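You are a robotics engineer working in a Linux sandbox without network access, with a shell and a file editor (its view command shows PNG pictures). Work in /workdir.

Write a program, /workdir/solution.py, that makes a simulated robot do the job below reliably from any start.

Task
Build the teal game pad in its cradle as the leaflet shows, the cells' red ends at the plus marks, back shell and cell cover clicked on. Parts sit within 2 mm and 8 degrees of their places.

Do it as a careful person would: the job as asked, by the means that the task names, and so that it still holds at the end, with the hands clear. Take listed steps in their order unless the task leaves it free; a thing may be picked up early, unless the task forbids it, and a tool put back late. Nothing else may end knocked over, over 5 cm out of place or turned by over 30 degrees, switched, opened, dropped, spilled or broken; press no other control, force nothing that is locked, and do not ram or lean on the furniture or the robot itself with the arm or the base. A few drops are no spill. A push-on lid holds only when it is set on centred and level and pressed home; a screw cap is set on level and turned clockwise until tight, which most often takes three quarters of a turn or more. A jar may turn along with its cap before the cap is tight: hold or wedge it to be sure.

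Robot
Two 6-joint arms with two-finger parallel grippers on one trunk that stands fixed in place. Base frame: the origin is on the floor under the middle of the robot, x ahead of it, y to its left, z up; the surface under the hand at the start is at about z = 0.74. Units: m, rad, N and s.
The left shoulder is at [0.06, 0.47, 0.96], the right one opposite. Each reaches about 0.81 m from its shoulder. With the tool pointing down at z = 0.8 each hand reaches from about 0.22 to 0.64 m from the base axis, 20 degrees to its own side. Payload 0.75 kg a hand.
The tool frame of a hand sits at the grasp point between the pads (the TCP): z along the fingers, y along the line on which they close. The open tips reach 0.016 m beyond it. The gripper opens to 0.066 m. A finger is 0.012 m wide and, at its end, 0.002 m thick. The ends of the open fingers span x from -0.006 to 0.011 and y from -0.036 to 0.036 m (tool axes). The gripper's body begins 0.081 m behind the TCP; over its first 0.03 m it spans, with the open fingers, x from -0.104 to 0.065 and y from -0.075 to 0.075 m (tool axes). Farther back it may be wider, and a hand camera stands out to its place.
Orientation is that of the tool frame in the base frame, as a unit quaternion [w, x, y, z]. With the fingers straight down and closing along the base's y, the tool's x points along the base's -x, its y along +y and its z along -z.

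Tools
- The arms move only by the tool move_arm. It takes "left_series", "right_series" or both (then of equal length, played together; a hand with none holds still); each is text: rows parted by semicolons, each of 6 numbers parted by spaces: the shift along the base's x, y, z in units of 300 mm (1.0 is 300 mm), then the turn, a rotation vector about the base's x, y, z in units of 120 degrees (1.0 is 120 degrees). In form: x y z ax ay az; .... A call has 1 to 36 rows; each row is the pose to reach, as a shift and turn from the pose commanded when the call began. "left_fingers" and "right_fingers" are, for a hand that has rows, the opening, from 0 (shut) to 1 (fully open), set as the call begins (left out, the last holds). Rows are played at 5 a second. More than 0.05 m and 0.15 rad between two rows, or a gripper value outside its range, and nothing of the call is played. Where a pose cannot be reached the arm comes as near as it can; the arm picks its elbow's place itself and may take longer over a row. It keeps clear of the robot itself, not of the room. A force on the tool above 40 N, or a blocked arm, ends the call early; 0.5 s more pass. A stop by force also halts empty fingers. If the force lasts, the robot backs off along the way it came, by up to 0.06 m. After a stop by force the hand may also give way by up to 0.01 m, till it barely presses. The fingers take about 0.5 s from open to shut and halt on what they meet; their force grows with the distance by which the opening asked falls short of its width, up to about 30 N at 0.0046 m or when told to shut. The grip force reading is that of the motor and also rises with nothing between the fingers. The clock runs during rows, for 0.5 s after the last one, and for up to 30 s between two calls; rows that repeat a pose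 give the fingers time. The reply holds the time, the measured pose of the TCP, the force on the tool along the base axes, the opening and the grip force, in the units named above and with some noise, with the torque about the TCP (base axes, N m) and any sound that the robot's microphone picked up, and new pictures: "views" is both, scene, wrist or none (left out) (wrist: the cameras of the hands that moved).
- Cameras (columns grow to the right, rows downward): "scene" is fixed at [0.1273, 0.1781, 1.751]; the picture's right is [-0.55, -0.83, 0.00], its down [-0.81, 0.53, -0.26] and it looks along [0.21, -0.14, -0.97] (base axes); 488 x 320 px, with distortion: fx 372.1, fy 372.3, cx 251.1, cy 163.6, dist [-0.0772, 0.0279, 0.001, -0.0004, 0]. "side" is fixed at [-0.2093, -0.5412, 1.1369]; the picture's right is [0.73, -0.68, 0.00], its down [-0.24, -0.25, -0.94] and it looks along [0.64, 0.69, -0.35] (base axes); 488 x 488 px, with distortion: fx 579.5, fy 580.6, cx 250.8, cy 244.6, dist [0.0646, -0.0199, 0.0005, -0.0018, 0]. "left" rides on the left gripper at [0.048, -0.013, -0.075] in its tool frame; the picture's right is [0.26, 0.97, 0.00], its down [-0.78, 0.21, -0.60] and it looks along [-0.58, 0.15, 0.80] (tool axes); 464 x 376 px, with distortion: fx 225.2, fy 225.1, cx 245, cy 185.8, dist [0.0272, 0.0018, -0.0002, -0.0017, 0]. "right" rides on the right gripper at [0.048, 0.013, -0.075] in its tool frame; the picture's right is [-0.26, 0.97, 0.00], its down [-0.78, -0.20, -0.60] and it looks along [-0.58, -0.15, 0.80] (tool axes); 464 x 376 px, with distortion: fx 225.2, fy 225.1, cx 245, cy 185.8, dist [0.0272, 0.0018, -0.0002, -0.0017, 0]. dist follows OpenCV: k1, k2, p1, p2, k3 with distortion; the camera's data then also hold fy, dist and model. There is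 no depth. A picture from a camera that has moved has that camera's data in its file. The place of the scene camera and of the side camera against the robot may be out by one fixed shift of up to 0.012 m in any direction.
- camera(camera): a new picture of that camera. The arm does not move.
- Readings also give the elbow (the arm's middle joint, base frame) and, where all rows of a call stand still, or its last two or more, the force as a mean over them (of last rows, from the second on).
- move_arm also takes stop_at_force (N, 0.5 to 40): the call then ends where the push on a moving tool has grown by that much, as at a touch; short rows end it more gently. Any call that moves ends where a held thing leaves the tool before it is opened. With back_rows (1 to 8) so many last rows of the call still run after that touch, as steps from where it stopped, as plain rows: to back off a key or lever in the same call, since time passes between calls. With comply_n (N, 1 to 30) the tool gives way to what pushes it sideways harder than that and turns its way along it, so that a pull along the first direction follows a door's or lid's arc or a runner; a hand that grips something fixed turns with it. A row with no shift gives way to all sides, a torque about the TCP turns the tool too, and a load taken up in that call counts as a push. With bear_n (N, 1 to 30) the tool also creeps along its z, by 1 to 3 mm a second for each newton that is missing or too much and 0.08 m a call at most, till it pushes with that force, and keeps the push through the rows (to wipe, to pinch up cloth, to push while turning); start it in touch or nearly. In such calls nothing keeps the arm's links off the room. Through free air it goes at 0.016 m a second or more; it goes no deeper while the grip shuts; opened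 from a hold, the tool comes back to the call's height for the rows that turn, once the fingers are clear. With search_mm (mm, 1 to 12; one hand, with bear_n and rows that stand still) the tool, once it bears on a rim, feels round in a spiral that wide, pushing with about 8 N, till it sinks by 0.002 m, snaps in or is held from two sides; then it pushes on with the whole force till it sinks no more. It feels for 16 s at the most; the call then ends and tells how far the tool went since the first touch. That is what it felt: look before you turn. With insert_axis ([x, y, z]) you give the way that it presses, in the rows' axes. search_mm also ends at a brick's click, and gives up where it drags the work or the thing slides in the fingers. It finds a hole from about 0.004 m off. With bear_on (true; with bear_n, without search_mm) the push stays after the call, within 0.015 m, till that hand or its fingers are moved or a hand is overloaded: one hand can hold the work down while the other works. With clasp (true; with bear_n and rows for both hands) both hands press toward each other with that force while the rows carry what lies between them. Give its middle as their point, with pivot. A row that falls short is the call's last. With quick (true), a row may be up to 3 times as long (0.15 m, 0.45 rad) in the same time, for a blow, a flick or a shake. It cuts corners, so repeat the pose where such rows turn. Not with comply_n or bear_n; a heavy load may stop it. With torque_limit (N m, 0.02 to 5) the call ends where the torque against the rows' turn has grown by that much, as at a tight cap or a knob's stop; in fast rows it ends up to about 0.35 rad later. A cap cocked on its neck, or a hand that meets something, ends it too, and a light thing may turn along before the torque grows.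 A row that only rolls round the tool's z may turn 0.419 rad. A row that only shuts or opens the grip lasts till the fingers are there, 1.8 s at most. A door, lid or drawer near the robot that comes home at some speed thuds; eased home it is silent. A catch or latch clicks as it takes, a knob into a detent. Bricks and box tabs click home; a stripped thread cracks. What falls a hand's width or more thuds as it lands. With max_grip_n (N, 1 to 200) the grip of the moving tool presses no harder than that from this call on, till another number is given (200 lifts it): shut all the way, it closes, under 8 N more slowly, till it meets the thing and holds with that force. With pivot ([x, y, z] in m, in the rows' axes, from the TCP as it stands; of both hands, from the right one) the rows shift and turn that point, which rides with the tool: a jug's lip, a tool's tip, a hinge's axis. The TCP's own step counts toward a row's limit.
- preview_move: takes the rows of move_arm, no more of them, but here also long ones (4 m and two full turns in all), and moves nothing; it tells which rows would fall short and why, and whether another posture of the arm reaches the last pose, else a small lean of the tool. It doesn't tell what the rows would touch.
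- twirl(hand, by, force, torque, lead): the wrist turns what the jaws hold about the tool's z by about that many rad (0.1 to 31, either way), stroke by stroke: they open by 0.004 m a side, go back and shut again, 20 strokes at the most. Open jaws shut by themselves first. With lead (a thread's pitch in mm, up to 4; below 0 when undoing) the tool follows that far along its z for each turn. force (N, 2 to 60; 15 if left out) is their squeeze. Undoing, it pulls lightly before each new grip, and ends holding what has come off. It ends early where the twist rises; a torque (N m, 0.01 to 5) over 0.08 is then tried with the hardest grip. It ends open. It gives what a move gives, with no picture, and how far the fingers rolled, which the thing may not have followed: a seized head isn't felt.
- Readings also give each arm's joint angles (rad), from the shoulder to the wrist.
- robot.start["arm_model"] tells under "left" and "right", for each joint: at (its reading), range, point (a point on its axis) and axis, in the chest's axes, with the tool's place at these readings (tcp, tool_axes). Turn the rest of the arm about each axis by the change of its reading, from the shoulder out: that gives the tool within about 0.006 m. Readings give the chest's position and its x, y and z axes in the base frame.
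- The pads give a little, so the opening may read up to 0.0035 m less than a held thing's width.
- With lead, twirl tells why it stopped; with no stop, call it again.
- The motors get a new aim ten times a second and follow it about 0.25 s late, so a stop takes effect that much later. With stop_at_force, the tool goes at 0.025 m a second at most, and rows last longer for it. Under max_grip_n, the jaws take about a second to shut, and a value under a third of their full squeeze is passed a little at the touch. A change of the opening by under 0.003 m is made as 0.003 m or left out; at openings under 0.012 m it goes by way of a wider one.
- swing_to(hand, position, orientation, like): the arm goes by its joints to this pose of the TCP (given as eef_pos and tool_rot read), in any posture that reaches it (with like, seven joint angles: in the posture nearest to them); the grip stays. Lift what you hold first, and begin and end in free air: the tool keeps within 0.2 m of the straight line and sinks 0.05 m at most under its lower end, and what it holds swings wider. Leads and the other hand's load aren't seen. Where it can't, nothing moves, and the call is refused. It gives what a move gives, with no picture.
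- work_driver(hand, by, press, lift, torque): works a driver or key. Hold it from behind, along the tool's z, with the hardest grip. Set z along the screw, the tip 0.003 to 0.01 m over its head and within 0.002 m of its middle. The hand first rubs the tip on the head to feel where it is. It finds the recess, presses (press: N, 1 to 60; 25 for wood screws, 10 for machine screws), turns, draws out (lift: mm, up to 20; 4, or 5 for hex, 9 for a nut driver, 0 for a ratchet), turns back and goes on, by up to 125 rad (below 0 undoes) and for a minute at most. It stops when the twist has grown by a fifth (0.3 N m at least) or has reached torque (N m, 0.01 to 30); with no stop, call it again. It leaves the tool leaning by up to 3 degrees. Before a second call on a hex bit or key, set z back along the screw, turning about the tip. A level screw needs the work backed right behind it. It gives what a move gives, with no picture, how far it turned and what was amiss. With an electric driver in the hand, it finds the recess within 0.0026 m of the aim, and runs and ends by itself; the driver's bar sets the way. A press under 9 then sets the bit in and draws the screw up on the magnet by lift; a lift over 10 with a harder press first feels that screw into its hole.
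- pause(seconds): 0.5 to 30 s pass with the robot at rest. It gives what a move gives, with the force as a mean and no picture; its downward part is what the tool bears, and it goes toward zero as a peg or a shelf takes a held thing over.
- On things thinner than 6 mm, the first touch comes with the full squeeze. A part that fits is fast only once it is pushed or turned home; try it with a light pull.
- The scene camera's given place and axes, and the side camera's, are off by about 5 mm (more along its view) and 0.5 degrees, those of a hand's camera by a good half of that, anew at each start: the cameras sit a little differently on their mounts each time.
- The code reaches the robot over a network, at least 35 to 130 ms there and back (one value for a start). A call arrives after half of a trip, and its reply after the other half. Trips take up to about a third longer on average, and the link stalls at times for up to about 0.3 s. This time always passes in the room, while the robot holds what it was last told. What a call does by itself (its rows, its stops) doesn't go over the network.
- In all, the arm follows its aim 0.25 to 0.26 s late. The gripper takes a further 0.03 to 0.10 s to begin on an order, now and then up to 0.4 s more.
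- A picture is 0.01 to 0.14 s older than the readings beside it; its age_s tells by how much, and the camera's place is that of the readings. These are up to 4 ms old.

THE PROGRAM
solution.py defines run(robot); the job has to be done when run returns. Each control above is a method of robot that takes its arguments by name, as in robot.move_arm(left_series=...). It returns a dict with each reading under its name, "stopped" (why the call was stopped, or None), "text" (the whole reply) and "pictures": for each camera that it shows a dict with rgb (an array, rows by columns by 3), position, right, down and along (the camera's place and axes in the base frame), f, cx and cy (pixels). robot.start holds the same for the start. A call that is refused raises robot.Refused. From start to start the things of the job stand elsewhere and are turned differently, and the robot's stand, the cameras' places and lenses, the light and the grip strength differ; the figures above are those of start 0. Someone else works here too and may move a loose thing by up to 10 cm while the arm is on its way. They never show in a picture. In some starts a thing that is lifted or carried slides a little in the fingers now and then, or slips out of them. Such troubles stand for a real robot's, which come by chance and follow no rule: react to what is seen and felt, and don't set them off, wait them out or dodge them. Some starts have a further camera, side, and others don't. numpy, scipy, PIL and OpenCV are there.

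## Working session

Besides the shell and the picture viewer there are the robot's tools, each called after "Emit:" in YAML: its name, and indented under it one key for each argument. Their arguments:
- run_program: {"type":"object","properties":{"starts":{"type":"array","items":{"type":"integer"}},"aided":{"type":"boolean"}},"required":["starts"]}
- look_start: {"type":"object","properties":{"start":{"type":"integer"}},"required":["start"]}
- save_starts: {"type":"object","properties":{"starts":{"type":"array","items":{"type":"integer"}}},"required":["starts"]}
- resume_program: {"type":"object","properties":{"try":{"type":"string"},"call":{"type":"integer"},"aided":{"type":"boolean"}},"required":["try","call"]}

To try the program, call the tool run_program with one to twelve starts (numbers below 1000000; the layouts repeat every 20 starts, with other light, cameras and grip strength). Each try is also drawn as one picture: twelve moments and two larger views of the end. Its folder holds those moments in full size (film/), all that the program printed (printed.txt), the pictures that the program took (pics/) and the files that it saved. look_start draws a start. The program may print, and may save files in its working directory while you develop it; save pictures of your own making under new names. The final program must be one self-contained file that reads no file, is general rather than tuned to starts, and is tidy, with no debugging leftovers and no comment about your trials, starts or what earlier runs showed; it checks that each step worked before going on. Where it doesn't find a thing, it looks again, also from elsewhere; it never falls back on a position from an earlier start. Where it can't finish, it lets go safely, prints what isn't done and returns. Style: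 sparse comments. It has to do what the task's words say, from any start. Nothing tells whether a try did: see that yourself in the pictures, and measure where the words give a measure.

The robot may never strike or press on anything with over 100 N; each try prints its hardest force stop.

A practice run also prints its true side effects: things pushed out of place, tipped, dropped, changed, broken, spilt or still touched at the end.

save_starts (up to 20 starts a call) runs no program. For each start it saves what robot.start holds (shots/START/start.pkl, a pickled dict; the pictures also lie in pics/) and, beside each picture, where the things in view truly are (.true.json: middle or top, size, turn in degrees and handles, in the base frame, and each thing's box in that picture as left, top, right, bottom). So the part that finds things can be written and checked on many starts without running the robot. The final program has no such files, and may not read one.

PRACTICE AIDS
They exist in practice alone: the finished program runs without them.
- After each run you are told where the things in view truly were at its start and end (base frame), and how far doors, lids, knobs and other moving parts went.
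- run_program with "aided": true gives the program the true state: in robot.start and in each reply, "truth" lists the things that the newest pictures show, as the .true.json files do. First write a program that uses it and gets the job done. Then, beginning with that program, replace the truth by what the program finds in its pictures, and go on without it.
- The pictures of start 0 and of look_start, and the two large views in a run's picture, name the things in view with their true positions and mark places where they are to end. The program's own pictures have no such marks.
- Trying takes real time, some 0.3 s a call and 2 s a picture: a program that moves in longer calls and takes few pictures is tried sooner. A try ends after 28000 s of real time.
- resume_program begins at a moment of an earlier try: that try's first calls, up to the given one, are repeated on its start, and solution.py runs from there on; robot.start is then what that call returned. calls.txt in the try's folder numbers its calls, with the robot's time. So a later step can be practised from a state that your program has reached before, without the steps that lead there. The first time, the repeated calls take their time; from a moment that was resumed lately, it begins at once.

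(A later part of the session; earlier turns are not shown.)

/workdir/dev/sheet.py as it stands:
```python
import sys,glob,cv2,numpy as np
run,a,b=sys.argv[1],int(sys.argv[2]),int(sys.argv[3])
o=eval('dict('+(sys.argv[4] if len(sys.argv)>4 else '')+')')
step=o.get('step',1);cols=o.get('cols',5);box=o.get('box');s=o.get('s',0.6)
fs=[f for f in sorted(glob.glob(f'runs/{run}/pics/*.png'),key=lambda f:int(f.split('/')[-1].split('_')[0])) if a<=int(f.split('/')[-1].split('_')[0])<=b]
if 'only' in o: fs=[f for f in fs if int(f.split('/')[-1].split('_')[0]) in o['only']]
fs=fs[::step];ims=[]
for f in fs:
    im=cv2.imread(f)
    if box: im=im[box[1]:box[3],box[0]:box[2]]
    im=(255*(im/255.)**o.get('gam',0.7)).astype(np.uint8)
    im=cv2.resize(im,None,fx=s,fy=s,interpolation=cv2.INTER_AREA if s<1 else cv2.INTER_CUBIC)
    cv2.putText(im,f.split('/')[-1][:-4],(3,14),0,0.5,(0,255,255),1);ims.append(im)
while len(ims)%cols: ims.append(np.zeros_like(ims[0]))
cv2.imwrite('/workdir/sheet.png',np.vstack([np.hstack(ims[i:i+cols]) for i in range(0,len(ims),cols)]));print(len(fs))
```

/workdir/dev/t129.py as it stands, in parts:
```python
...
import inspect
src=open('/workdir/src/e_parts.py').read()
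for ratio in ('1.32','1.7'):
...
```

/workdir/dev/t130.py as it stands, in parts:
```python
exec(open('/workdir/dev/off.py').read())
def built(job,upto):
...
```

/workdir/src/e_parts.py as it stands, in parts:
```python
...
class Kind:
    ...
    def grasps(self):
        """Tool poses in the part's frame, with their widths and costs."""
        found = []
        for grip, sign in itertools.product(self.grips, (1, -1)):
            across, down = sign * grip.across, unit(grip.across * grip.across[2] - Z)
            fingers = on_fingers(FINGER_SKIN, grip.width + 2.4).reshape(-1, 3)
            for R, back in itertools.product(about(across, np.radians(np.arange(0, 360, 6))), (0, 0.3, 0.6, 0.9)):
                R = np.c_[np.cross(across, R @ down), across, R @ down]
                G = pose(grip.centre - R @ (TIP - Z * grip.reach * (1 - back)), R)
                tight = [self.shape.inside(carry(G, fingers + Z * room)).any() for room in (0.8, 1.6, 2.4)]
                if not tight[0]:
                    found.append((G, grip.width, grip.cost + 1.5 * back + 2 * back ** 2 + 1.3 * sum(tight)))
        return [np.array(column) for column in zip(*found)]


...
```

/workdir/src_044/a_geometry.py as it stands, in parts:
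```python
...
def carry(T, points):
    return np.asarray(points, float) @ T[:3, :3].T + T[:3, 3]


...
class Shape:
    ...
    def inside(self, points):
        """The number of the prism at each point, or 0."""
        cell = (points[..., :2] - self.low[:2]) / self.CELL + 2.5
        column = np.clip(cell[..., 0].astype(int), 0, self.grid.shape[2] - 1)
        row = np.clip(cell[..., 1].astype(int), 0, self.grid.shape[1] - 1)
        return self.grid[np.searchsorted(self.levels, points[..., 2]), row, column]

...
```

Emit:
resume_program:
  try: "044_start606"
  call: 511

```text
start 606: the program ran to its end; ended at 2252 s after 266 calls; force stops 0; side effects: none; picture: runs/046_start606/film.png
truly, at the start (base frame, m): orange round key middle [0.422, -0.152, 0.747], turned 145.0 degrees; purple round key middle [0.45, 0.078, 0.747], turned -12.0 degrees; white round key middle [0.372, -0.145, 0.747], turned -45.0 degrees; pink round key middle [0.2, 0.021, 0.747], turned 91.0 degrees; cross key middle [0.41, -0.201, 0.749], turned -11.0 degrees; menu key middle [0.226, -0.242, 0.747], turned -143.0 degrees; menu key middle [0.228, -0.325, 0.747], turned -57.0 degrees; shoulder key middle [0.283, -0.037, 0.747], turned -165.0 degrees; rumble motor middle [0.261, -0.221, 0.752], turned 52.0 degrees; shoulder key middle [0.299, -0.285, 0.747], turned -89.0 degrees; rumble motor middle [0.314, -0.181, 0.752], turned -169.0 degrees; square contact pad middle [0.363, 0.267, 0.756], turned -90.0 degrees; square contact pad middle [0.363, 0.201, 0.756], turned -90.0 degrees; narrow contact pad middle [0.363, 0.149, 0.756], turned 0.0 degrees; circuit board middle [0.468, 0.166, 0.757], turned 83.0 degrees; pad cell middle [0.229, 0.068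, 0.747], turned -56.0 degrees
truly, at the end (base frame, m): cross key middle [0.375, -0.047, 0.758], turned -90.0 degrees; shoulder key middle [0.406, 0.042, 0.764], turned -90.0 degrees; rumble motor middle [0.374, -0.079, 0.767], turned -35.0 degrees; shoulder key middle [0.406, -0.05, 0.764], turned -90.0 degrees; rumble motor middle [0.375, 0.07, 0.767], turned 117.0 degrees; square contact pad middle [0.375, -0.047, 0.766], turned 0.0 degrees; circuit board middle [0.374, -0.004, 0.774], turned -90.0 degrees; pad cell middle [0.362, -0.005, 0.779], turned -91.0 degrees; pad cell middle [0.38, -0.004, 0.779], turned -90.0 degrees; back shell middle [0.374, -0.004, 0.777], turned -90.0 degrees; cell cover middle [0.374, -0.004, 0.793], turned 90.0 degrees; rest post middle [0.315, 0.405, 0.763], turned 90.0 degrees; rest post middle [0.375, 0.405, 0.763], turned 90.0 degrees; orange banana plug middle [0.218, -0.471, 0.746], turned 180.0 degrees; green banana plug middle [0.254, -0.483, 0.746], turned 180.0 degrees; blue banana plug middle [0.326, -0.471, 0.746], turned 180.0 degrees
back shell: the grip on the back shell failed
back shell: the right arm stopped: stopped in row 5 (right hand): the held thing left the tool; the commanded pose is now the measured one
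back shell: the back shell is not where it was
back shell: the grip on the back shell failed
back shell: the grip on the back shell failed
back shell: the grip on the back shell failed
The game pad is built.
real 755 cpu 158 sim 2250.8 MB 514
```

```bash
cd /workdir && grep -v "   base\|   push\|{'" runs/046_start606/trace.txt | cut -c1-190 | head -150
```

```text
[9] seek back shell 60 0.68@[473.4  -1.6 753.8] up-1.00
[15] seek back shell 60 0.73@[473.6  -2.3 754.1] up-1.00
[15] STEP back shell left -2.35 relay lean 35.73 72.0 [473.58  -2.34 754.05] width 60.0 True at [65.65  0.   20.49]
[17]    see 0.87 430 [-0.43 -0.14  0.72  0.06 -0.27  0.33]
[18]    see 0.86 369 [ 0.15  0.1  -0.11  0.02  0.05 -0.03]
[19]    see 0.86 348 [-0.18 -0.03 -0.22  0.19  0.04 -0.08]
[20]    see 0.86 259 [ 0.06 -0.   -0.17  0.03  0.12 -0.07]
[21]    gap 59.2 60.0 32.8 miss [-1.5   0.79  0.31 -0.39 -0.28  0.17]
[22]    held 0.77 252 [ 0.27  0.75 -0.05 -0.5   0.37  0.39]
[23]    held 0.68 254 [ 0.01  0.2   0.07 -0.28  0.3   0.13]
[32] seek back shell 60 0.13@[ 275.9 -158.1  753.3] up1.00
[38] seek back shell 170 0.67@[ 207.  -111.5  754. ] up-1.00
[41] seek back shell 60 0.58@[ 206.7 -111.3  754.3] up-1.00
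[41] STEP back shell right 23.1 relay lean 30.26 72.0 [ 206.66 -111.32  754.34] width 59.2 True at [58.4   0.25 22.43]
[42]    see 0.69 445 [-0.37 -0.22 -0.31 -0.33 -0.16 -0.12]
[43]    see 0.76 416 [-0.1   0.14 -0.05  0.22 -0.09 -0.03]
[44]    see 0.76 410 [ 0.26 -0.2   0.04  0.06  0.04 -0.01]
[45]    see 0.74 319 [ 0.86  0.68  1.02 -0.48  1.41  0.17]
[45]    miss [-2.16 -0.23  2.68  0.01  0.02  0.02]
[46]    see 0.73 428 [ 0.19  0.2  -1.17  0.35 -1.4   0.02]
[47]    see 0.77 418 [ 0.03 -0.03  0.25  0.09 -0.02  0.01]
[48]    see 0.77 415 [ 0.06  0.   -0.02  0.04 -0.03 -0.04]
[49]    see 0.82 349 [ 0.69  0.66  0.48 -0.15  0.78  0.03]
[49]    miss [-2.34 -0.64  3.51  0.    0.02  0.01]
[50]    see 0.75 426 [-0.05  0.18 -0.73  0.01 -0.76  0.06]
[51]    see 0.76 417 [ 0.03 -0.01  0.13  0.14  0.01 -0.02]
[52]    see 0.78 412 [ 0.46  0.3  -0.35  0.04 -0.1   0.16]
[53]    see 0.82 353 [-0.3   0.89  0.6   0.03  0.18  0.15]
[53]    miss [-2.16 -1.02  4.25  0.    0.    0.02]
[54]    see 0.72 431 [ 0.1   0.38 -0.26 -0.2  -0.05  0.01]
[55]    see 0.77 422 [-0.18 -0.21 -0.05  0.13 -0.06 -0.05]
[56]    see 0.79 410 [ 0.08  0.13  0.16  0.   -0.02  0.03]
[57]    see 0.82 349 [ 0.37  1.86  0.08 -0.03  0.23  0.4 ]
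[57]    miss [-2.85 -0.42  2.73  0.01  0.    0.01]
[58]    gap 4.1 59.2 32.9 miss [-2.85 -0.42  2.73  0.36  0.11  0.77]
[61] SETBACK the grip on the back shell failed
[64] seek back shell 60 0.54@[207.4 -51.6 753.7] up-1.00
[67] seek back shell 60 0.50@[207.9 -51.3 753.9] up-1.00
[67] STEP back shell right 25.24 relay lean 30.26 72.0 [207.91 -51.31 753.93] width 59.2 True at [58.4   8.25 22.43]
[68]    see 0.73 424 [-0.41 -0.43 -0.07 -0.01 -0.09  0.06]
[69]    see 0.72 416 [ 0.2   0.21  0.28  0.04 -0.02 -0.02]
[70]    see 0.73 407 [-0.19 -0.33 -0.35  0.1  -0.   -0.02]
[71]    see 0.77 358 [ 1.51  1.33  0.38  0.18 -0.   -0.14]
[71]    miss [-1.35 -0.43  2.56  0.    0.    0.01]
[72]    see 0.75 425 [-0.18  0.24 -0.01 -0.3  -0.01  0.11]
[73]    see 0.73 416 [-0.15  0.22 -0.06  0.15  0.03 -0.06]
[74]    see 0.74 410 [ 0.09 -0.34  0.02  0.04 -0.01  0.  ]
[75]    see 0.77 358 [0.79 0.69 0.15 0.09 0.05 0.02]
[75]    miss [-1.82 -0.37  1.97 -0.   -0.    0.01]
[76]    see 0.76 427 [ 0.39 -0.02 -0.49 -0.18 -0.04  0.09]
[77]    see 0.76 409 [ 0.06 -0.01  0.16  0.08  0.   -0.01]
[78]    see 0.75 401 [-0.07  0.03  0.29  0.05  0.02 -0.02]
[79]    see 0.77 358 [ 0.45  0.66  0.06  0.09 -0.03 -0.  ]
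[79]    miss [-1.25 -0.8   2.96  0.01 -0.    0.01]
[80]    see 0.77 429 [-0.32  0.   -0.25 -0.29  0.05  0.15]
[81]    see 0.75 419 [ 0.    0.12 -0.09  0.18 -0.01 -0.01]
[82]    see 0.77 403 [ 0.35  0.3   0.35 -0.03 -0.02 -0.  ]
[83]    see 0.77 358 [-0.08  0.11 -0.1   0.13 -0.04 -0.07]
[84]    gap 57.7 59.2 32.9 miss [-2.39 -0.05  0.72 -0.22 -0.26  0.33]
[85] stopped stopped in row 5 (right hand): the held thing left the tool; the commanded pose is now the measured one []
[85] SETBACK the right arm stopped: stopped in row 5 (right hand): the held thing left the tool; the commanded pose is now the measured one
[89]    held 0.35 244 [-1.49 -0.17 -0.68  0.18  2.99 -0.57]
[94] STEP back shell right 14.8 relay lean 36.0 44.0 [ 468.17 -197.32  770.  ] width 59.2 True at [58.4   3.95 19.06]
[96]    see 0.22 318 [ 2.07 -7.9   0.03  0.01 -0.04 -0.51]
[96] SETBACK the back shell is not where it was
[99] seek back shell 60 0.54@[ 446.6 -172.8  769.4] up0.00
[102] seek back shell 60 0.65@[ 446.2 -173.3  769.4] up0.02
[102] STEP back shell right 14.37 relay lean 34.84 44.0 [ 446.21 -173.27  769.37] width 59.2 True at [58.4  -4.05 19.06]
[104]    see 0.75 273 [ 0.29  0.85  0.31  1.14 -0.21 -0.18]
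[105]    see 0.71 279 [ 0.05  0.28 -0.09 -0.04 -0.34 -0.07]
[106]    see 0.7 280 [ 0.27  0.05  0.06 -0.04 -0.05  0.08]
[107]    see 0.07 244 [ 2.88 -0.77 -0.29 -1.06  0.59  0.85]
[107]    miss [-33.11  -8.09  21.01   0.03  -0.06  -0.01]
[108]    see 0.09 231 [ 4.52  3.25 -0.28 -0.99  0.59 -1.58]
[109]    see 0.14 308 [ 0.4   2.69 -0.24 -1.25  0.64 -0.28]
[110]    see 0.13 300 [ 0.12  2.62 -0.27 -1.08  0.64 -0.29]
[111]    see 0.14 227 [ 0.26 -0.42 -0.27 -1.13  0.61  0.57]
[111]    miss [-6.49 -4.75  3.68  0.01 -0.01 -0.  ]
[112]    see 0.12 276 [-0.73  1.36 -0.31 -1.    0.56  0.09]
[113]    see 0.13 291 [ 0.12  1.74 -0.32 -0.9   0.54  0.86]
[114]    see 0.15 286 [-0.57  0.8  -0.25 -1.04  0.63 -0.03]
[115]    see 0.06 241 [ 2.95 -2.17 -0.32 -0.97  0.61 -0.  ]
[115]    miss [-27.49  -8.01  18.33   0.02  -0.05  -0.01]
[116]    see 0.23 215 [-0.39 -6.85 -0.29 -1.08  0.55  4.54]
[117]    see 0.08 272 [ 0.88 -2.51 -0.3  -1.02  0.61  0.36]
[118]    see 0.06 279 [ 0.44 -0.66 -0.3  -0.99  0.61 -0.4 ]
[119]    see 0.12 282 [ 0.17  0.53 -0.31 -0.94  0.6  -0.38]
[120]    gap 0.0 59.2 25.4 miss [ 1.01  1.39 -0.57 -0.2   0.27 -0.17]
[123] SETBACK the grip on the back shell failed
[126] seek back shell 60 0.47@[ 467.2 -158.3  769.3] up-0.01
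[129] seek back shell 60 0.46@[ 442.7 -153.7  770. ] up-0.01
[129] STEP back shell right 15.44 relay lean 42.32 38.0 [ 442.7  -153.68  770.03] width 59.2 True at [58.4  -4.28 18.65]
[130]    see 0.44 251 [-8.71  1.5   0.01  0.15 -0.04 -0.09]
[130] STEP back shell right 15.77 relay lean 36.48 44.0 [ 433.98 -152.17  770.02] width 59.2 True at [58.4  -4.05 19.06]
[131]    see 0.61 279 [ 8.04 -1.63 -0.13 -0.2   0.08 -0.01]
[131] STEP back shell right 15.62 relay lean 42.26 38.0 [ 442.01 -153.8   769.93] width 59.2 True at [58.4   4.28 18.65]
[132]    see 0.61 288 [ 1.27  0.17 -0.11  0.    0.03 -0.01]
[133]    see 0.58 292 [ 7.89 -1.68 -0.07  0.05 -0.    0.01]
[134]    see 0.56 299 [0.97 1.22 0.1  0.06 0.07 0.23]
[135]    see 0.13 259 [ 7.33 -1.54  0.03  0.03 -0.11 -2.4 ]
[135]    miss [-26.98  -7.61  14.53   0.03  -0.05  -0.01]
[136]    see 0.14 223 [ 0.83 -0.02  0.09 -0.16 -0.08 -0.85]
[137]    see 0.09 307 [ 1.06  0.46  0.1  -0.07 -0.06  0.53]
[138]    see 0.08 295 [ 2.33 -0.45  0.03  0.03 -0.09 -0.48]
[139]    see 0.11 248 [ 2.16 -0.75  0.06 -0.12 -0.11  0.45]
[139]    miss [-20.35  -7.53  12.09   0.02  -0.04   0.01]
[140]    see 0.15 255 [ 0.13  2.6   0.1  -0.07 -0.09  1.02]
[141]    see 0.13 311 [ 4.84 -0.77 -0.01 -0.05 -0.15 -0.02]
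[142]    see 0.13 297 [ 2.31 -0.54  0.04 -0.08 -0.13  0.24]
[143]    see 0.07 296 [ 0.55  0.9   0.08 -0.08 -0.09 -0.92]
[144]    gap 0.0 59.2 23.3 miss [ 0.52 -0.23 -0.04  0.1   0.27  0.03]
[147] SETBACK the grip on the back shell failed
[150] seek back shell 60 0.32@[ 465.  -143.6  769.7] up-0.01
[156] seek back shell 170 0.46@[ 488.3 -148.4  769.7] up-0.01
[159] seek back shell 60 0.47@[ 488.2 -148.1  769.6] up0.00
[159] STEP back shell right 20.43 relay lean 17.96 52.0 [ 488.24 -148.07  769.59] width 59.2 True at [58.4   4.67 20.92]
[160]    see 0.69 405 [ 0.06  0.59 -0.28 -0.19 -0.44  0.35]
[161]    see 0.68 389 [ 0.28 -0.03 -0.09 -0.04  0.02  0.03]
[162]    see 0.68 381 [-0.01 -0.13  0.27  0.02  0.03  0.02]
[163]    see 0.18 351 [ 0.47 -0.15  0.27  0.23  0.44 -0.56]
[163]    miss [-5.48 -0.37 26.15  0.03 -0.04  0.  ]
[164]    see 0.73 458 [ 0.75 -0.63 -0.33  0.05  0.15 -0.1 ]
[165]    see 0.69 391 [ 0.09 -0.04 -0.22 -0.18 -0.2   0.16]
[166]    see 0.65 385 [-0.22  0.18  0.35  0.06  0.06 -0.05]
[167]    see 0.18 358 [ 1.31 -0.86  0.28  0.31  0.39 -0.37]
[167]    miss [-3.94 -1.96 26.13  0.03 -0.04 -0.  ]
[168]    see 0.72 454 [ 0.35 -0.67 -0.16  0.12  0.2  -0.04]
[169]    see 0.69 389 [-0.07 -0.21  0.14 -0.07 -0.22  0.15]
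[170]    see 0.65 382 [ 0.15  0.08  0.16  0.02 -0.02  0.04]
[171]    see 0.19 360 [-0.48 -0.29  0.24  0.2   0.46 -0.33]
[171]    miss [-4.44 -2.04 25.97  0.03 -0.04 -0.  ]
[172]    see 0.72 460 [ 0.34 -0.19 -0.38  0.05  0.16  0.04]
[173]    see 0.69 391 [-0.1  -0.45  0.02 -0.11 -0.13  0.09]
[174]    see 0.65 381 [ 0.27  0.12  0.35  0.03 -0.03  0.01]
[175]    see 0.17 365 [-0.05 -0.32  0.32  0.24  0.45 -0.4 ]
[175]    miss [-3.1  -2.18 25.93  0.03 -0.04 -0.01]
[176]    gap 0.0 59.2 25.9 miss [-3.1  -2.18 25.93  1.82 -2.06 -0.3 ]
[179] SETBACK the grip on the back shell failed
[182] seek back shell 60 0.36@[ 489.6 -174.1  753.4] up-1.00
[185] seek back shell 60 0.37@[ 489.3 -174.4  753.2] up-1.00
[185] STEP back shell right 1.65 relay lean 30.12 72.0 [ 489.32 -174.35  753.19] width 60.0 True at [65.7   0.   20.52]
[186]    see 0.8 365 [ 0.33 -0.03  0.03  0.08  0.21  0.01]
[187]    see 0.83 342 [ 0.07 -0.09 -0.05  0.14  0.05  0.  ]
[188]    see 0.83 327 [-0.06  0.17 -0.03  0.07  0.12  0.05]
[189]    see 0.8 262 [ 0.17  0.15 -0.14  0.09 -0.05  0.08]
[189]    miss [-2.88  0.75  1.71  0.   -0.   -0.  ]
[190]    see 0.81 386 [ 0.3   0.44  0.27 -0.2   0.05 -0.53]
[191]    see 0.83 348 [-0.04 -0.2  -0.25  0.03 -0.06 -0.03]
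[192]    see 0.82 340 [-0.15  0.18  0.28  0.04  0.12  0.07]
[193]    see 0.81 253 [-0.02 -0.03 -0.04  0.16 -0.06  0.03]
```

```bash
cd /workdir && grep -v "   base\|   push\|{'\|   see" runs/046_start606/trace.txt | cut -c1-190 | sed -n '/^\[185\]/,$p' | head -40; ls runs/046_start606/pics | head -4;  ls runs/046_start606/pics | sed -n '40,60p' | tr '\n' ' '
```

```text
[185] seek back shell 60 0.37@[ 489.3 -174.4  753.2] up-1.00
[185] STEP back shell right 1.65 relay lean 30.12 72.0 [ 489.32 -174.35  753.19] width 60.0 True at [65.7   0.   20.52]
[189]    miss [-2.88  0.75  1.71  0.   -0.   -0.  ]
[194]    gap 59.2 60.0 32.7 miss [-1.29  0.38 -0.19  0.43 -0.16 -0.31]
[195]    held 0.75 247 [ 0.25  0.18  0.08 -0.03  0.22  0.16]
[196]    held 0.42 252 [-0.96 -0.22  0.15 -0.3   0.28 -0.23]
[204] seek back shell 60 0.20@[ 463.5 -127.   753.4] up1.00
[210] seek back shell 170 0.83@[ 456.2 -244.   752.7] up1.00
[213] seek back shell 60 0.81@[ 455.4 -243.8  751.7] up1.00
[213] STEP back shell right 0.89 seat lean 11.77 12.0 [ 455.37 -243.8   751.66] width 60.0 True at [ 1.25  0.   13.13]
[218]    gap 59.2 60.0 33.0 miss [-0.23 -0.1   0.01 -0.19  0.05 -0.03]
[219]    held 0.8 320 [ 0.05 -0.12 -0.09  0.18  0.01  0.02]
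[220]    held 0.76 320 [ 0.06  0.01  0.04 -0.07 -0.05 -0.01]
[220]   RUN back shell [-30.09  39.14  30.12  -0.08  -0.08   0.77] [-0.78  0.08  1.1 ]
[221]    held 0.78 320 [-0.05 -0.04 -0.01  0.13  0.05  0.06]
[221]   RUN back shell [-4.09  0.53 22.2  -0.19  0.4  -0.46] [-4.08  0.5   0.7 ]
[222]    held 0.78 320 [-0.01  0.01 -0.01 -0.07  0.03  0.  ]
[222]   RUN back shell [ 0.17 -0.14 12.78  0.18 -0.16 -0.33] [-7.84 -1.08  1.2 ]
[223]    held 0.8 320 [-0.    0.01 -0.01 -0.06 -0.01 -0.01]
[223]   RUN back shell [ 0.74  0.02  9.78  0.29 -0.15 -0.38] [-0.17  0.61  0.5 ]
[224]    held 0.81 320 [-0.    0.01 -0.   -0.02  0.   -0.01]
[224]   RUN back shell [ 1.46 -0.88  6.41  0.43 -0.38  0.12] [ 2.22 -0.07  1.9 ]
[225]    held 0.81 320 [-0.1  -0.03 -0.03  0.14 -0.11  0.03]
[225]   LOWER back shell [ 0.48 -0.03  1.26  0.19 -0.17  0.08] [-4.41 -0.08  7.4 ]
[230]  CHECK back shell 0.79 [-0.37 -0.68  1.9  -0.36 -0.03 -0.24] [0.85, 0.85, 0.7]
[234]  PRESS back shell right 4.0 0.34
[240] STEP cover left 0.52 seat lean 5.59 5.85 [268.32 198.36 745.55] width 49 True at [-0.31  0.    4.02]
[246]    gap 48.1 49 17.8 miss [-0.9  -0.86  0.27  0.21  0.37  0.03]
[247]    held 0.71 161 [ 0.19  0.12  0.04 -0.03 -0.73  0.05]
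[248]    held 0.64 159 [ 0.23 -0.03  0.05 -0.16 -0.13  0.2 ]
[248]   RUN cover [-0.4   1.51 20.37  0.23 -0.44 -0.25] [-8.35 -0.74  0.1 ]
[249]    held 0.78 156 [-0.32  0.1  -0.3   0.04 -0.93 -0.3 ]
[249]   RUN cover [-1.06 -0.2  13.19  0.97  0.03  0.43] [-0.55  0.25  0.9 ]
[250]    held 0.79 156 [-0.03  0.04 -0.17 -0.07 -0.5  -0.08]
[250]   RUN cover [ 0.04 -0.65  7.    0.5   0.39  0.07] [ 2.6  -0.43  1.8 ]
[251]    held 0.82 155 [-0.01 -0.17 -0.07 -0.02 -0.2   0.19]
[251]   RUN cover [-0.41  0.61  4.41  0.31  0.24 -0.17] [ 9.96 -0.1  -2.8 ]
[252]    held 0.81 154 [ 0.02  0.12 -0.08  0.05  0.01 -0.19]
[252]   LOWER cover [ 0.68 -0.8   2.28 -0.3  -0.18  0.45] [6.47 0.81 5.4 ]
[257]  CHECK cover 0.77 [ 0.57  0.09  2.52  0.66 -0.03  0.56] [0.93, 0.88, 0.9]
569_left.json
569_left.png
575_left.json
575_left.png
605_right.png 606_right.json 606_right.png 607_right.json 607_right.png 608_right.json 608_right.png 609_right.json 609_right.png 610_right.json 610_right.png 611_right.json 611_right.png 612_right.json 612_right.png 613_right.json 613_right.png 614_right.json 614_right.png 615_right.json 615_right.png 
```

```bash
cd /workdir && ls runs/046_start606/pics/*.png | xargs -n1 basename | sed -n '1,30p' | tr '\n' ' '; python dev/sheet.py 046_start606 585 606 "cols=5,s=0.75"
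```

```text
569_left.png 575_left.png 576_left.png 578_right.png 580_left.png 581_left.png 584_right.png 586_left.png 588_left.png 589_left.png 590_left.png 592_left.png 593_left.png 598_left.png 600_right.png 601_right.png 602_right.png 603_right.png 604_right.png 605_right.png 606_right.png 607_right.png 608_right.png 609_right.png 610_right.png 611_right.png 612_right.png 613_right.png 614_right.png 615_right.png 14
```

View /workdir/sheet.png

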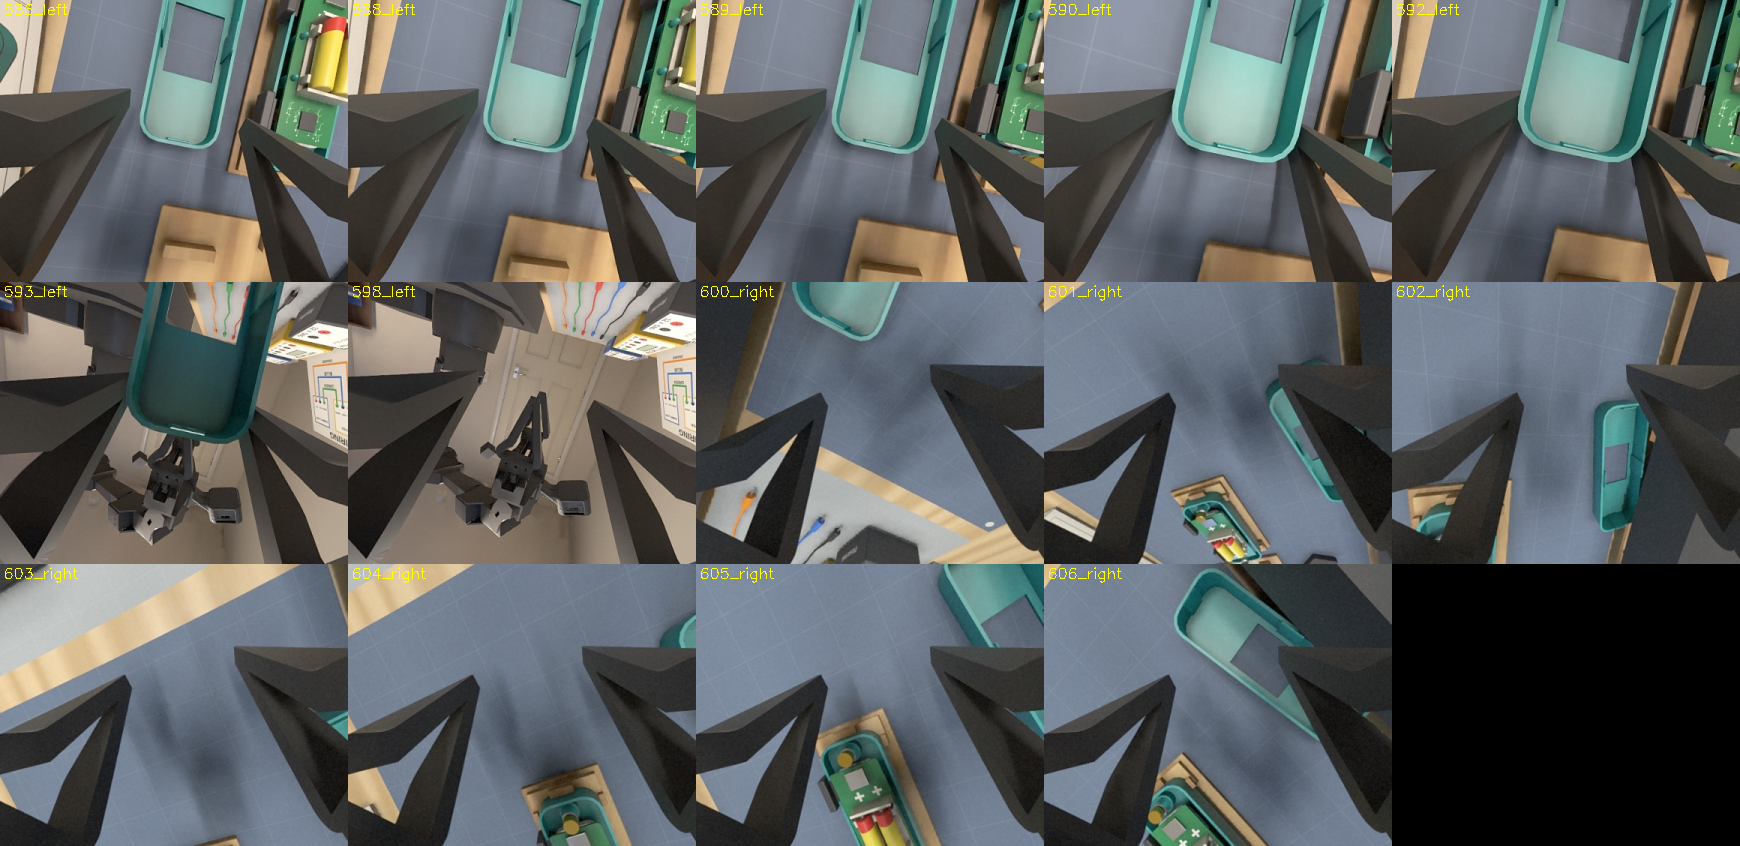

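```bash
cd /workdir && cat src/d_fingers.py | head -50; grep -l "" runs/01[2-9]*/trace.txt runs/02[0-4]*/trace.txt 2>/dev/null | while read f; do grep -H "   gap" $f | awk '$0 ~ / 42(\.0)? /' | cut -c1-120; done | head -20; grep -n "def inside" -A14 src/a_geometry.py
```

```text
# ---------------------------------------------------------------- fingers

TIP = np.array([3.9, 0.0, 16.5])


def finger_section(z):
    """The corners of the +y finger's cross section at this z of the tool, with the fingers shut."""
    back = TIP[2] - z
    return np.array([(x, y, z) for x in (8.8 + 0.199 * back, -1 - 0.365 * back) for y in (0.102 * back - 0.12, 1.92 + 0.442 * back)])


FINGER_PIECES = [np.vstack([finger_section(16.5), finger_section(-40)]),
                 np.array([(x, y, z) for x, z in ((20, -39), (25.5, -45), (25, -53), (19.5, -60), (19.5, -76), (-30, -68),
                                                  (-21.6, -40)) for y in (1.7 - 0.102 * z, 27.5 - 0.15 * (z + 39))])]


def finger_skin():
    rows = []
    for z in (16.5, 15, 13, 11, 8, 5, 1, -4, -10, -18, -28, -40):
        near_in, near_out, far_in, far_out = finger_section(z)
        rows += [np.linspace(near_in, far_in, 5), np.linspace(near_out, far_out, 5)]
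    return np.vstack(rows)


def box_skin(low, high):
    return np.array(list(itertools.product(*(np.linspace(a, b, int((b - a) / 25) + 2) for a, b in zip(low, high)))))


FINGER_SKIN = finger_skin()
BODY = np.vstack([box_skin((-35, -75, -111), (35, 75, -81)), box_skin((-104, -30, -130), (-60, 30, -85)),
                  box_skin((35, -35, -111), (68, 35, -78)), box_skin((-35, -40, -200), (35, 40, -200))[::2]])


def on_fingers(points, gap):
    """Points of the +y finger, on both fingers at this opening."""
    return np.stack([(points + Y * gap / 2) * (1, side, 1) for side in (1, -1)])


def mask_fingers(picture, mount, gap):
    picture.masked[:] = 0
    for piece in FINGER_PIECES:
        for corners in on_fingers(piece, gap):
            points = carry(inverse(mount), (corners[:, None] + corners).reshape(-1, 3) / 2)
            points[:, 2] = np.maximum(points[:, 2], 0.5 * np.linalg.norm(points[:, :2], axis=1))
            hull = cv2.convexHull(np.round(picture.project(points) * 8).astype(np.int32))
            cv2.fillConvexPoly(picture.masked, hull, 1, shift=3)
    picture.masked = cv2.dilate(picture.masked, cv2.getStructuringElement(cv2.MORPH_ELLIPSE, (5, 5)))

runs/020_start105/trace.txt:[254]    gap 41.8 42 10.4 miss [ 0.34  0.74 -0.45 -0.15 -0.01  0.05]
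runs/020_start105/trace.txt:[281]    gap 41.8 42 9.1 miss [ 0.99 -0.67 -1.03 -0.04  0.08  0.22]
runs/020_start409/trace.txt:[124]    gap 41.4 42 8.9 miss [-1.17 -0.85 -0.8   0.08 -0.32 -0.01]
runs/020_start409/trace.txt:[141]    gap 41.4 42 8.3 miss [-0.    0.62  0.09  0.13 -0.16  0.19]
runs/020_start409/trace.txt:[160]    gap 41.4 42 8.4 miss [0.09 0.21 0.82 0.01 0.15 0.06]
runs/020_start409/trace.txt:[180]    gap 41.4 42 8.3 miss [-1.19 -1.03  0.53  0.15 -0.34 -0.15]
runs/021_start43/trace.txt:[277]    gap 41.4 42 9.0 miss [ 0.49  0.81 -0.37 -0.16 -0.13  0.  ]
runs/021_start43/trace.txt:[297]    gap 41.5 42 7.8 miss [-0.75 -1.54 -0.99  0.19 -0.09  0.29]
runs/021_start43/trace.txt:[313]    gap 41.4 42 8.4 miss [-0.85 -0.1   0.27 -0.06 -0.19  0.01]
runs/021_start44/trace.txt:[408]    gap 41.9 42 9.8 miss [-0.6  -0.96 -0.07 -0.14 -0.07 -0.02]
runs/021_start44/trace.txt:[430]    gap 41.9 42 10.3 miss [ 0.01 -0.04  0.05 -0.09  0.03 -0.13]
runs/021_start44/trace.txt:[443]    gap 41.9 42 9.5 miss [ 0.93 -0.42 -0.06  0.08 -0.05 -0.06]
runs/022_start48/trace.txt:[428]    gap 41.3 42 9.6 miss [-0.02  0.17  0.47  0.1   0.11 -0.03]
runs/022_start48/trace.txt:[476]    gap 41.3 42 9.5 miss [ 0.39  0.69  1.62 -0.22  0.06 -0.13]
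runs/022_start48/trace.txt:[521]    gap 41.9 42 9.5 miss [-0.81  0.61 -0.45 -0.06 -0.    0.22]
runs/022_start48/trace.txt:[568]    gap 41.9 42 9.1 miss [-0.34  0.25  0.7  -0.05  0.05 -0.33]
runs/024_start55/trace.txt:[360]    gap 41.4 42 9.6 miss [ 0.12  1.18 -0.44 -0.22 -0.09  0.18]
runs/024_start55/trace.txt:[390]    gap 41.4 42 8.4 miss [-0.98 -0.84 -1.27  0.39 -0.37  0.13]
runs/024_start55/trace.txt:[421]    gap 41.4 42 8.8 miss [-0.2   0.34  0.12 -0.83 -0.38  0.5 ]
runs/024_start55/trace.txt:[457]    gap 41.8 42 7.7 miss [ 0.91  1.01 -0.96 -0.29  0.22 -0.52]
143:    def inside(self, points):
144-        """The number of the prism at each point, or 0."""
145-        cell = (points[..., :2] - self.low[:2]) / self.CELL + 2.5
146-        column = np.clip(cell[..., 0].astype(int), 0, self.grid.shape[2] - 1)
147-        row = np.clip(cell[..., 1].astype(int), 0, self.grid.shape[1] - 1)
148-        return self.grid[np.searchsorted(self.levels, points[..., 2]), row, column]
149-
150-    def _along(self, a, b):
151-        n = max(1, round(np.linalg.norm(b - a) / self.spacing))
152-        return a + (b - a) * ((np.arange(n) + 0.5) / n)[:, None]
153-
154-    def _trace(self):
155-        rows = []
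156-
157-        def add(a, b, first, second, smooth):
```

```bash
cd /workdir && cat > dev/t131.py <<'EOF'
exec(open('/workdir/dev/off.py').read())
src=open('/workdir/src/e_parts.py').read()
old="tight = [self.shape.inside(carry(G, fingers + Z * room)).any() for room in (0.8, 1.6, 2.4)]\n                if not tight[0]:"
assert old in src
new="tight = [self.shape.inside(carry(G, fingers + Z * room)).any() for room in (0.8, 1.6, 2.4)]\n                if not tight[0] and not self.shape.inside(carry(G, fingers - np.arange(2, 13, 2)[:, None, None] * Z)).any():"
for s in (src,src.replace(old,new)):
    g=dict(globals());exec(s,g);t0=time.time()
    print({k.name:len(k.grasps[0]) for k in [st.kind for st in g['STEPS']]},time.time()-t0)
EOF
python dev/t131.py; grep -n "def carry" -A3 src/a_geometry.py
```

```text
{'pink key': 898, 'orange key': 898, 'purple key': 898, 'white key': 898, 'menu key': 1806, 'cross key': 1426, 'motor': 960, 'shoulder key': 1992, 'square pad': 1440, 'narrow pad': 1440, 'board': 1332, 'cell': 1440, 'back shell': 3746, 'cover': 1920} 3.3952226638793945
{'pink key': 718, 'orange key': 718, 'purple key': 718, 'white key': 718, 'menu key': 1378, 'cross key': 1210, 'motor': 960, 'shoulder key': 1992, 'square pad': 1440, 'narrow pad': 1440, 'board': 1258, 'cell': 1440, 'back shell': 3120, 'cover': 1920} 4.9028167724609375
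48:def carry(T, points):
49-    return np.asarray(points, float) @ T[:3, :3].T + T[:3, 3]
50-
51-
52:def carry_all(poses, points):
53-    return points @ np.swapaxes(poses[:, :3, :3], 1, 2) + poses[:, None, :3, 3]
54-
55-
```

```bash
cd /workdir && ls runs/044_start607/pics/*.png | xargs -n1 basename | tail -130 | tr '\n' ' '; python dev/sheet.py 044_start607 600 760 "cols=9,s=0.45"
```

```text
569_left.png 571_left.png 572_left.png 573_left.png 574_left.png 575_left.png 576_left.png 577_left.png 580_left.png 581_left.png 583_left.png 584_left.png 594_left.png 595_left.png 596_left.png 597_left.png 598_left.png 600_right.png 601_right.png 602_right.png 604_left.png 605_left.png 607_left.png 608_left.png 609_left.png 610_left.png 611_left.png 612_left.png 613_left.png 614_left.png 615_left.png 616_left.png 617_left.png 618_left.png 619_left.png 620_left.png 621_left.png 625_left.png 627_right.png 628_right.png 630_left.png 633_left.png 634_left.png 635_left.png 636_left.png 637_left.png 638_left.png 639_left.png 640_left.png 641_left.png 642_left.png 643_left.png 644_left.png 645_left.png 646_left.png 647_left.png 648_left.png 651_left.png 653_right.png 654_right.png 655_right.png 656_right.png 658_right.png 659_right.png 660_right.png 661_right.png 662_right.png 663_right.png 664_right.png 665_right.png 666_right.png 667_right.png 668_right.png 669_right.png 673_right.png 674_right.png 676_left.png 678_right.png 680_right.png 681_right.png 682_right.png 683_right.png 684_right.png 685_right.png 686_right.png 687_right.png 688_right.png 689_right.png 690_right.png 691_right.png 693_right.png 694_right.png 699_right.png 703_right.png 704_right.png 706_left.png 708_left.png 709_left.png 711_right.png 712_right.png 713_right.png 714_right.png 715_right.png 717_right.png 718_right.png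 719_right.png 720_right.png 721_right.png 722_right.png 723_right.png 726_right.png 727_right.png 730_left.png 731_left.png 739_left.png 740_left.png 741_left.png 742_left.png 743_left.png 745_left.png 746_left.png 747_left.png 748_left.png 749_left.png 750_left.png 753_left.png 754_left.png 755_left.png 756_left.png 763_left.png 112
```

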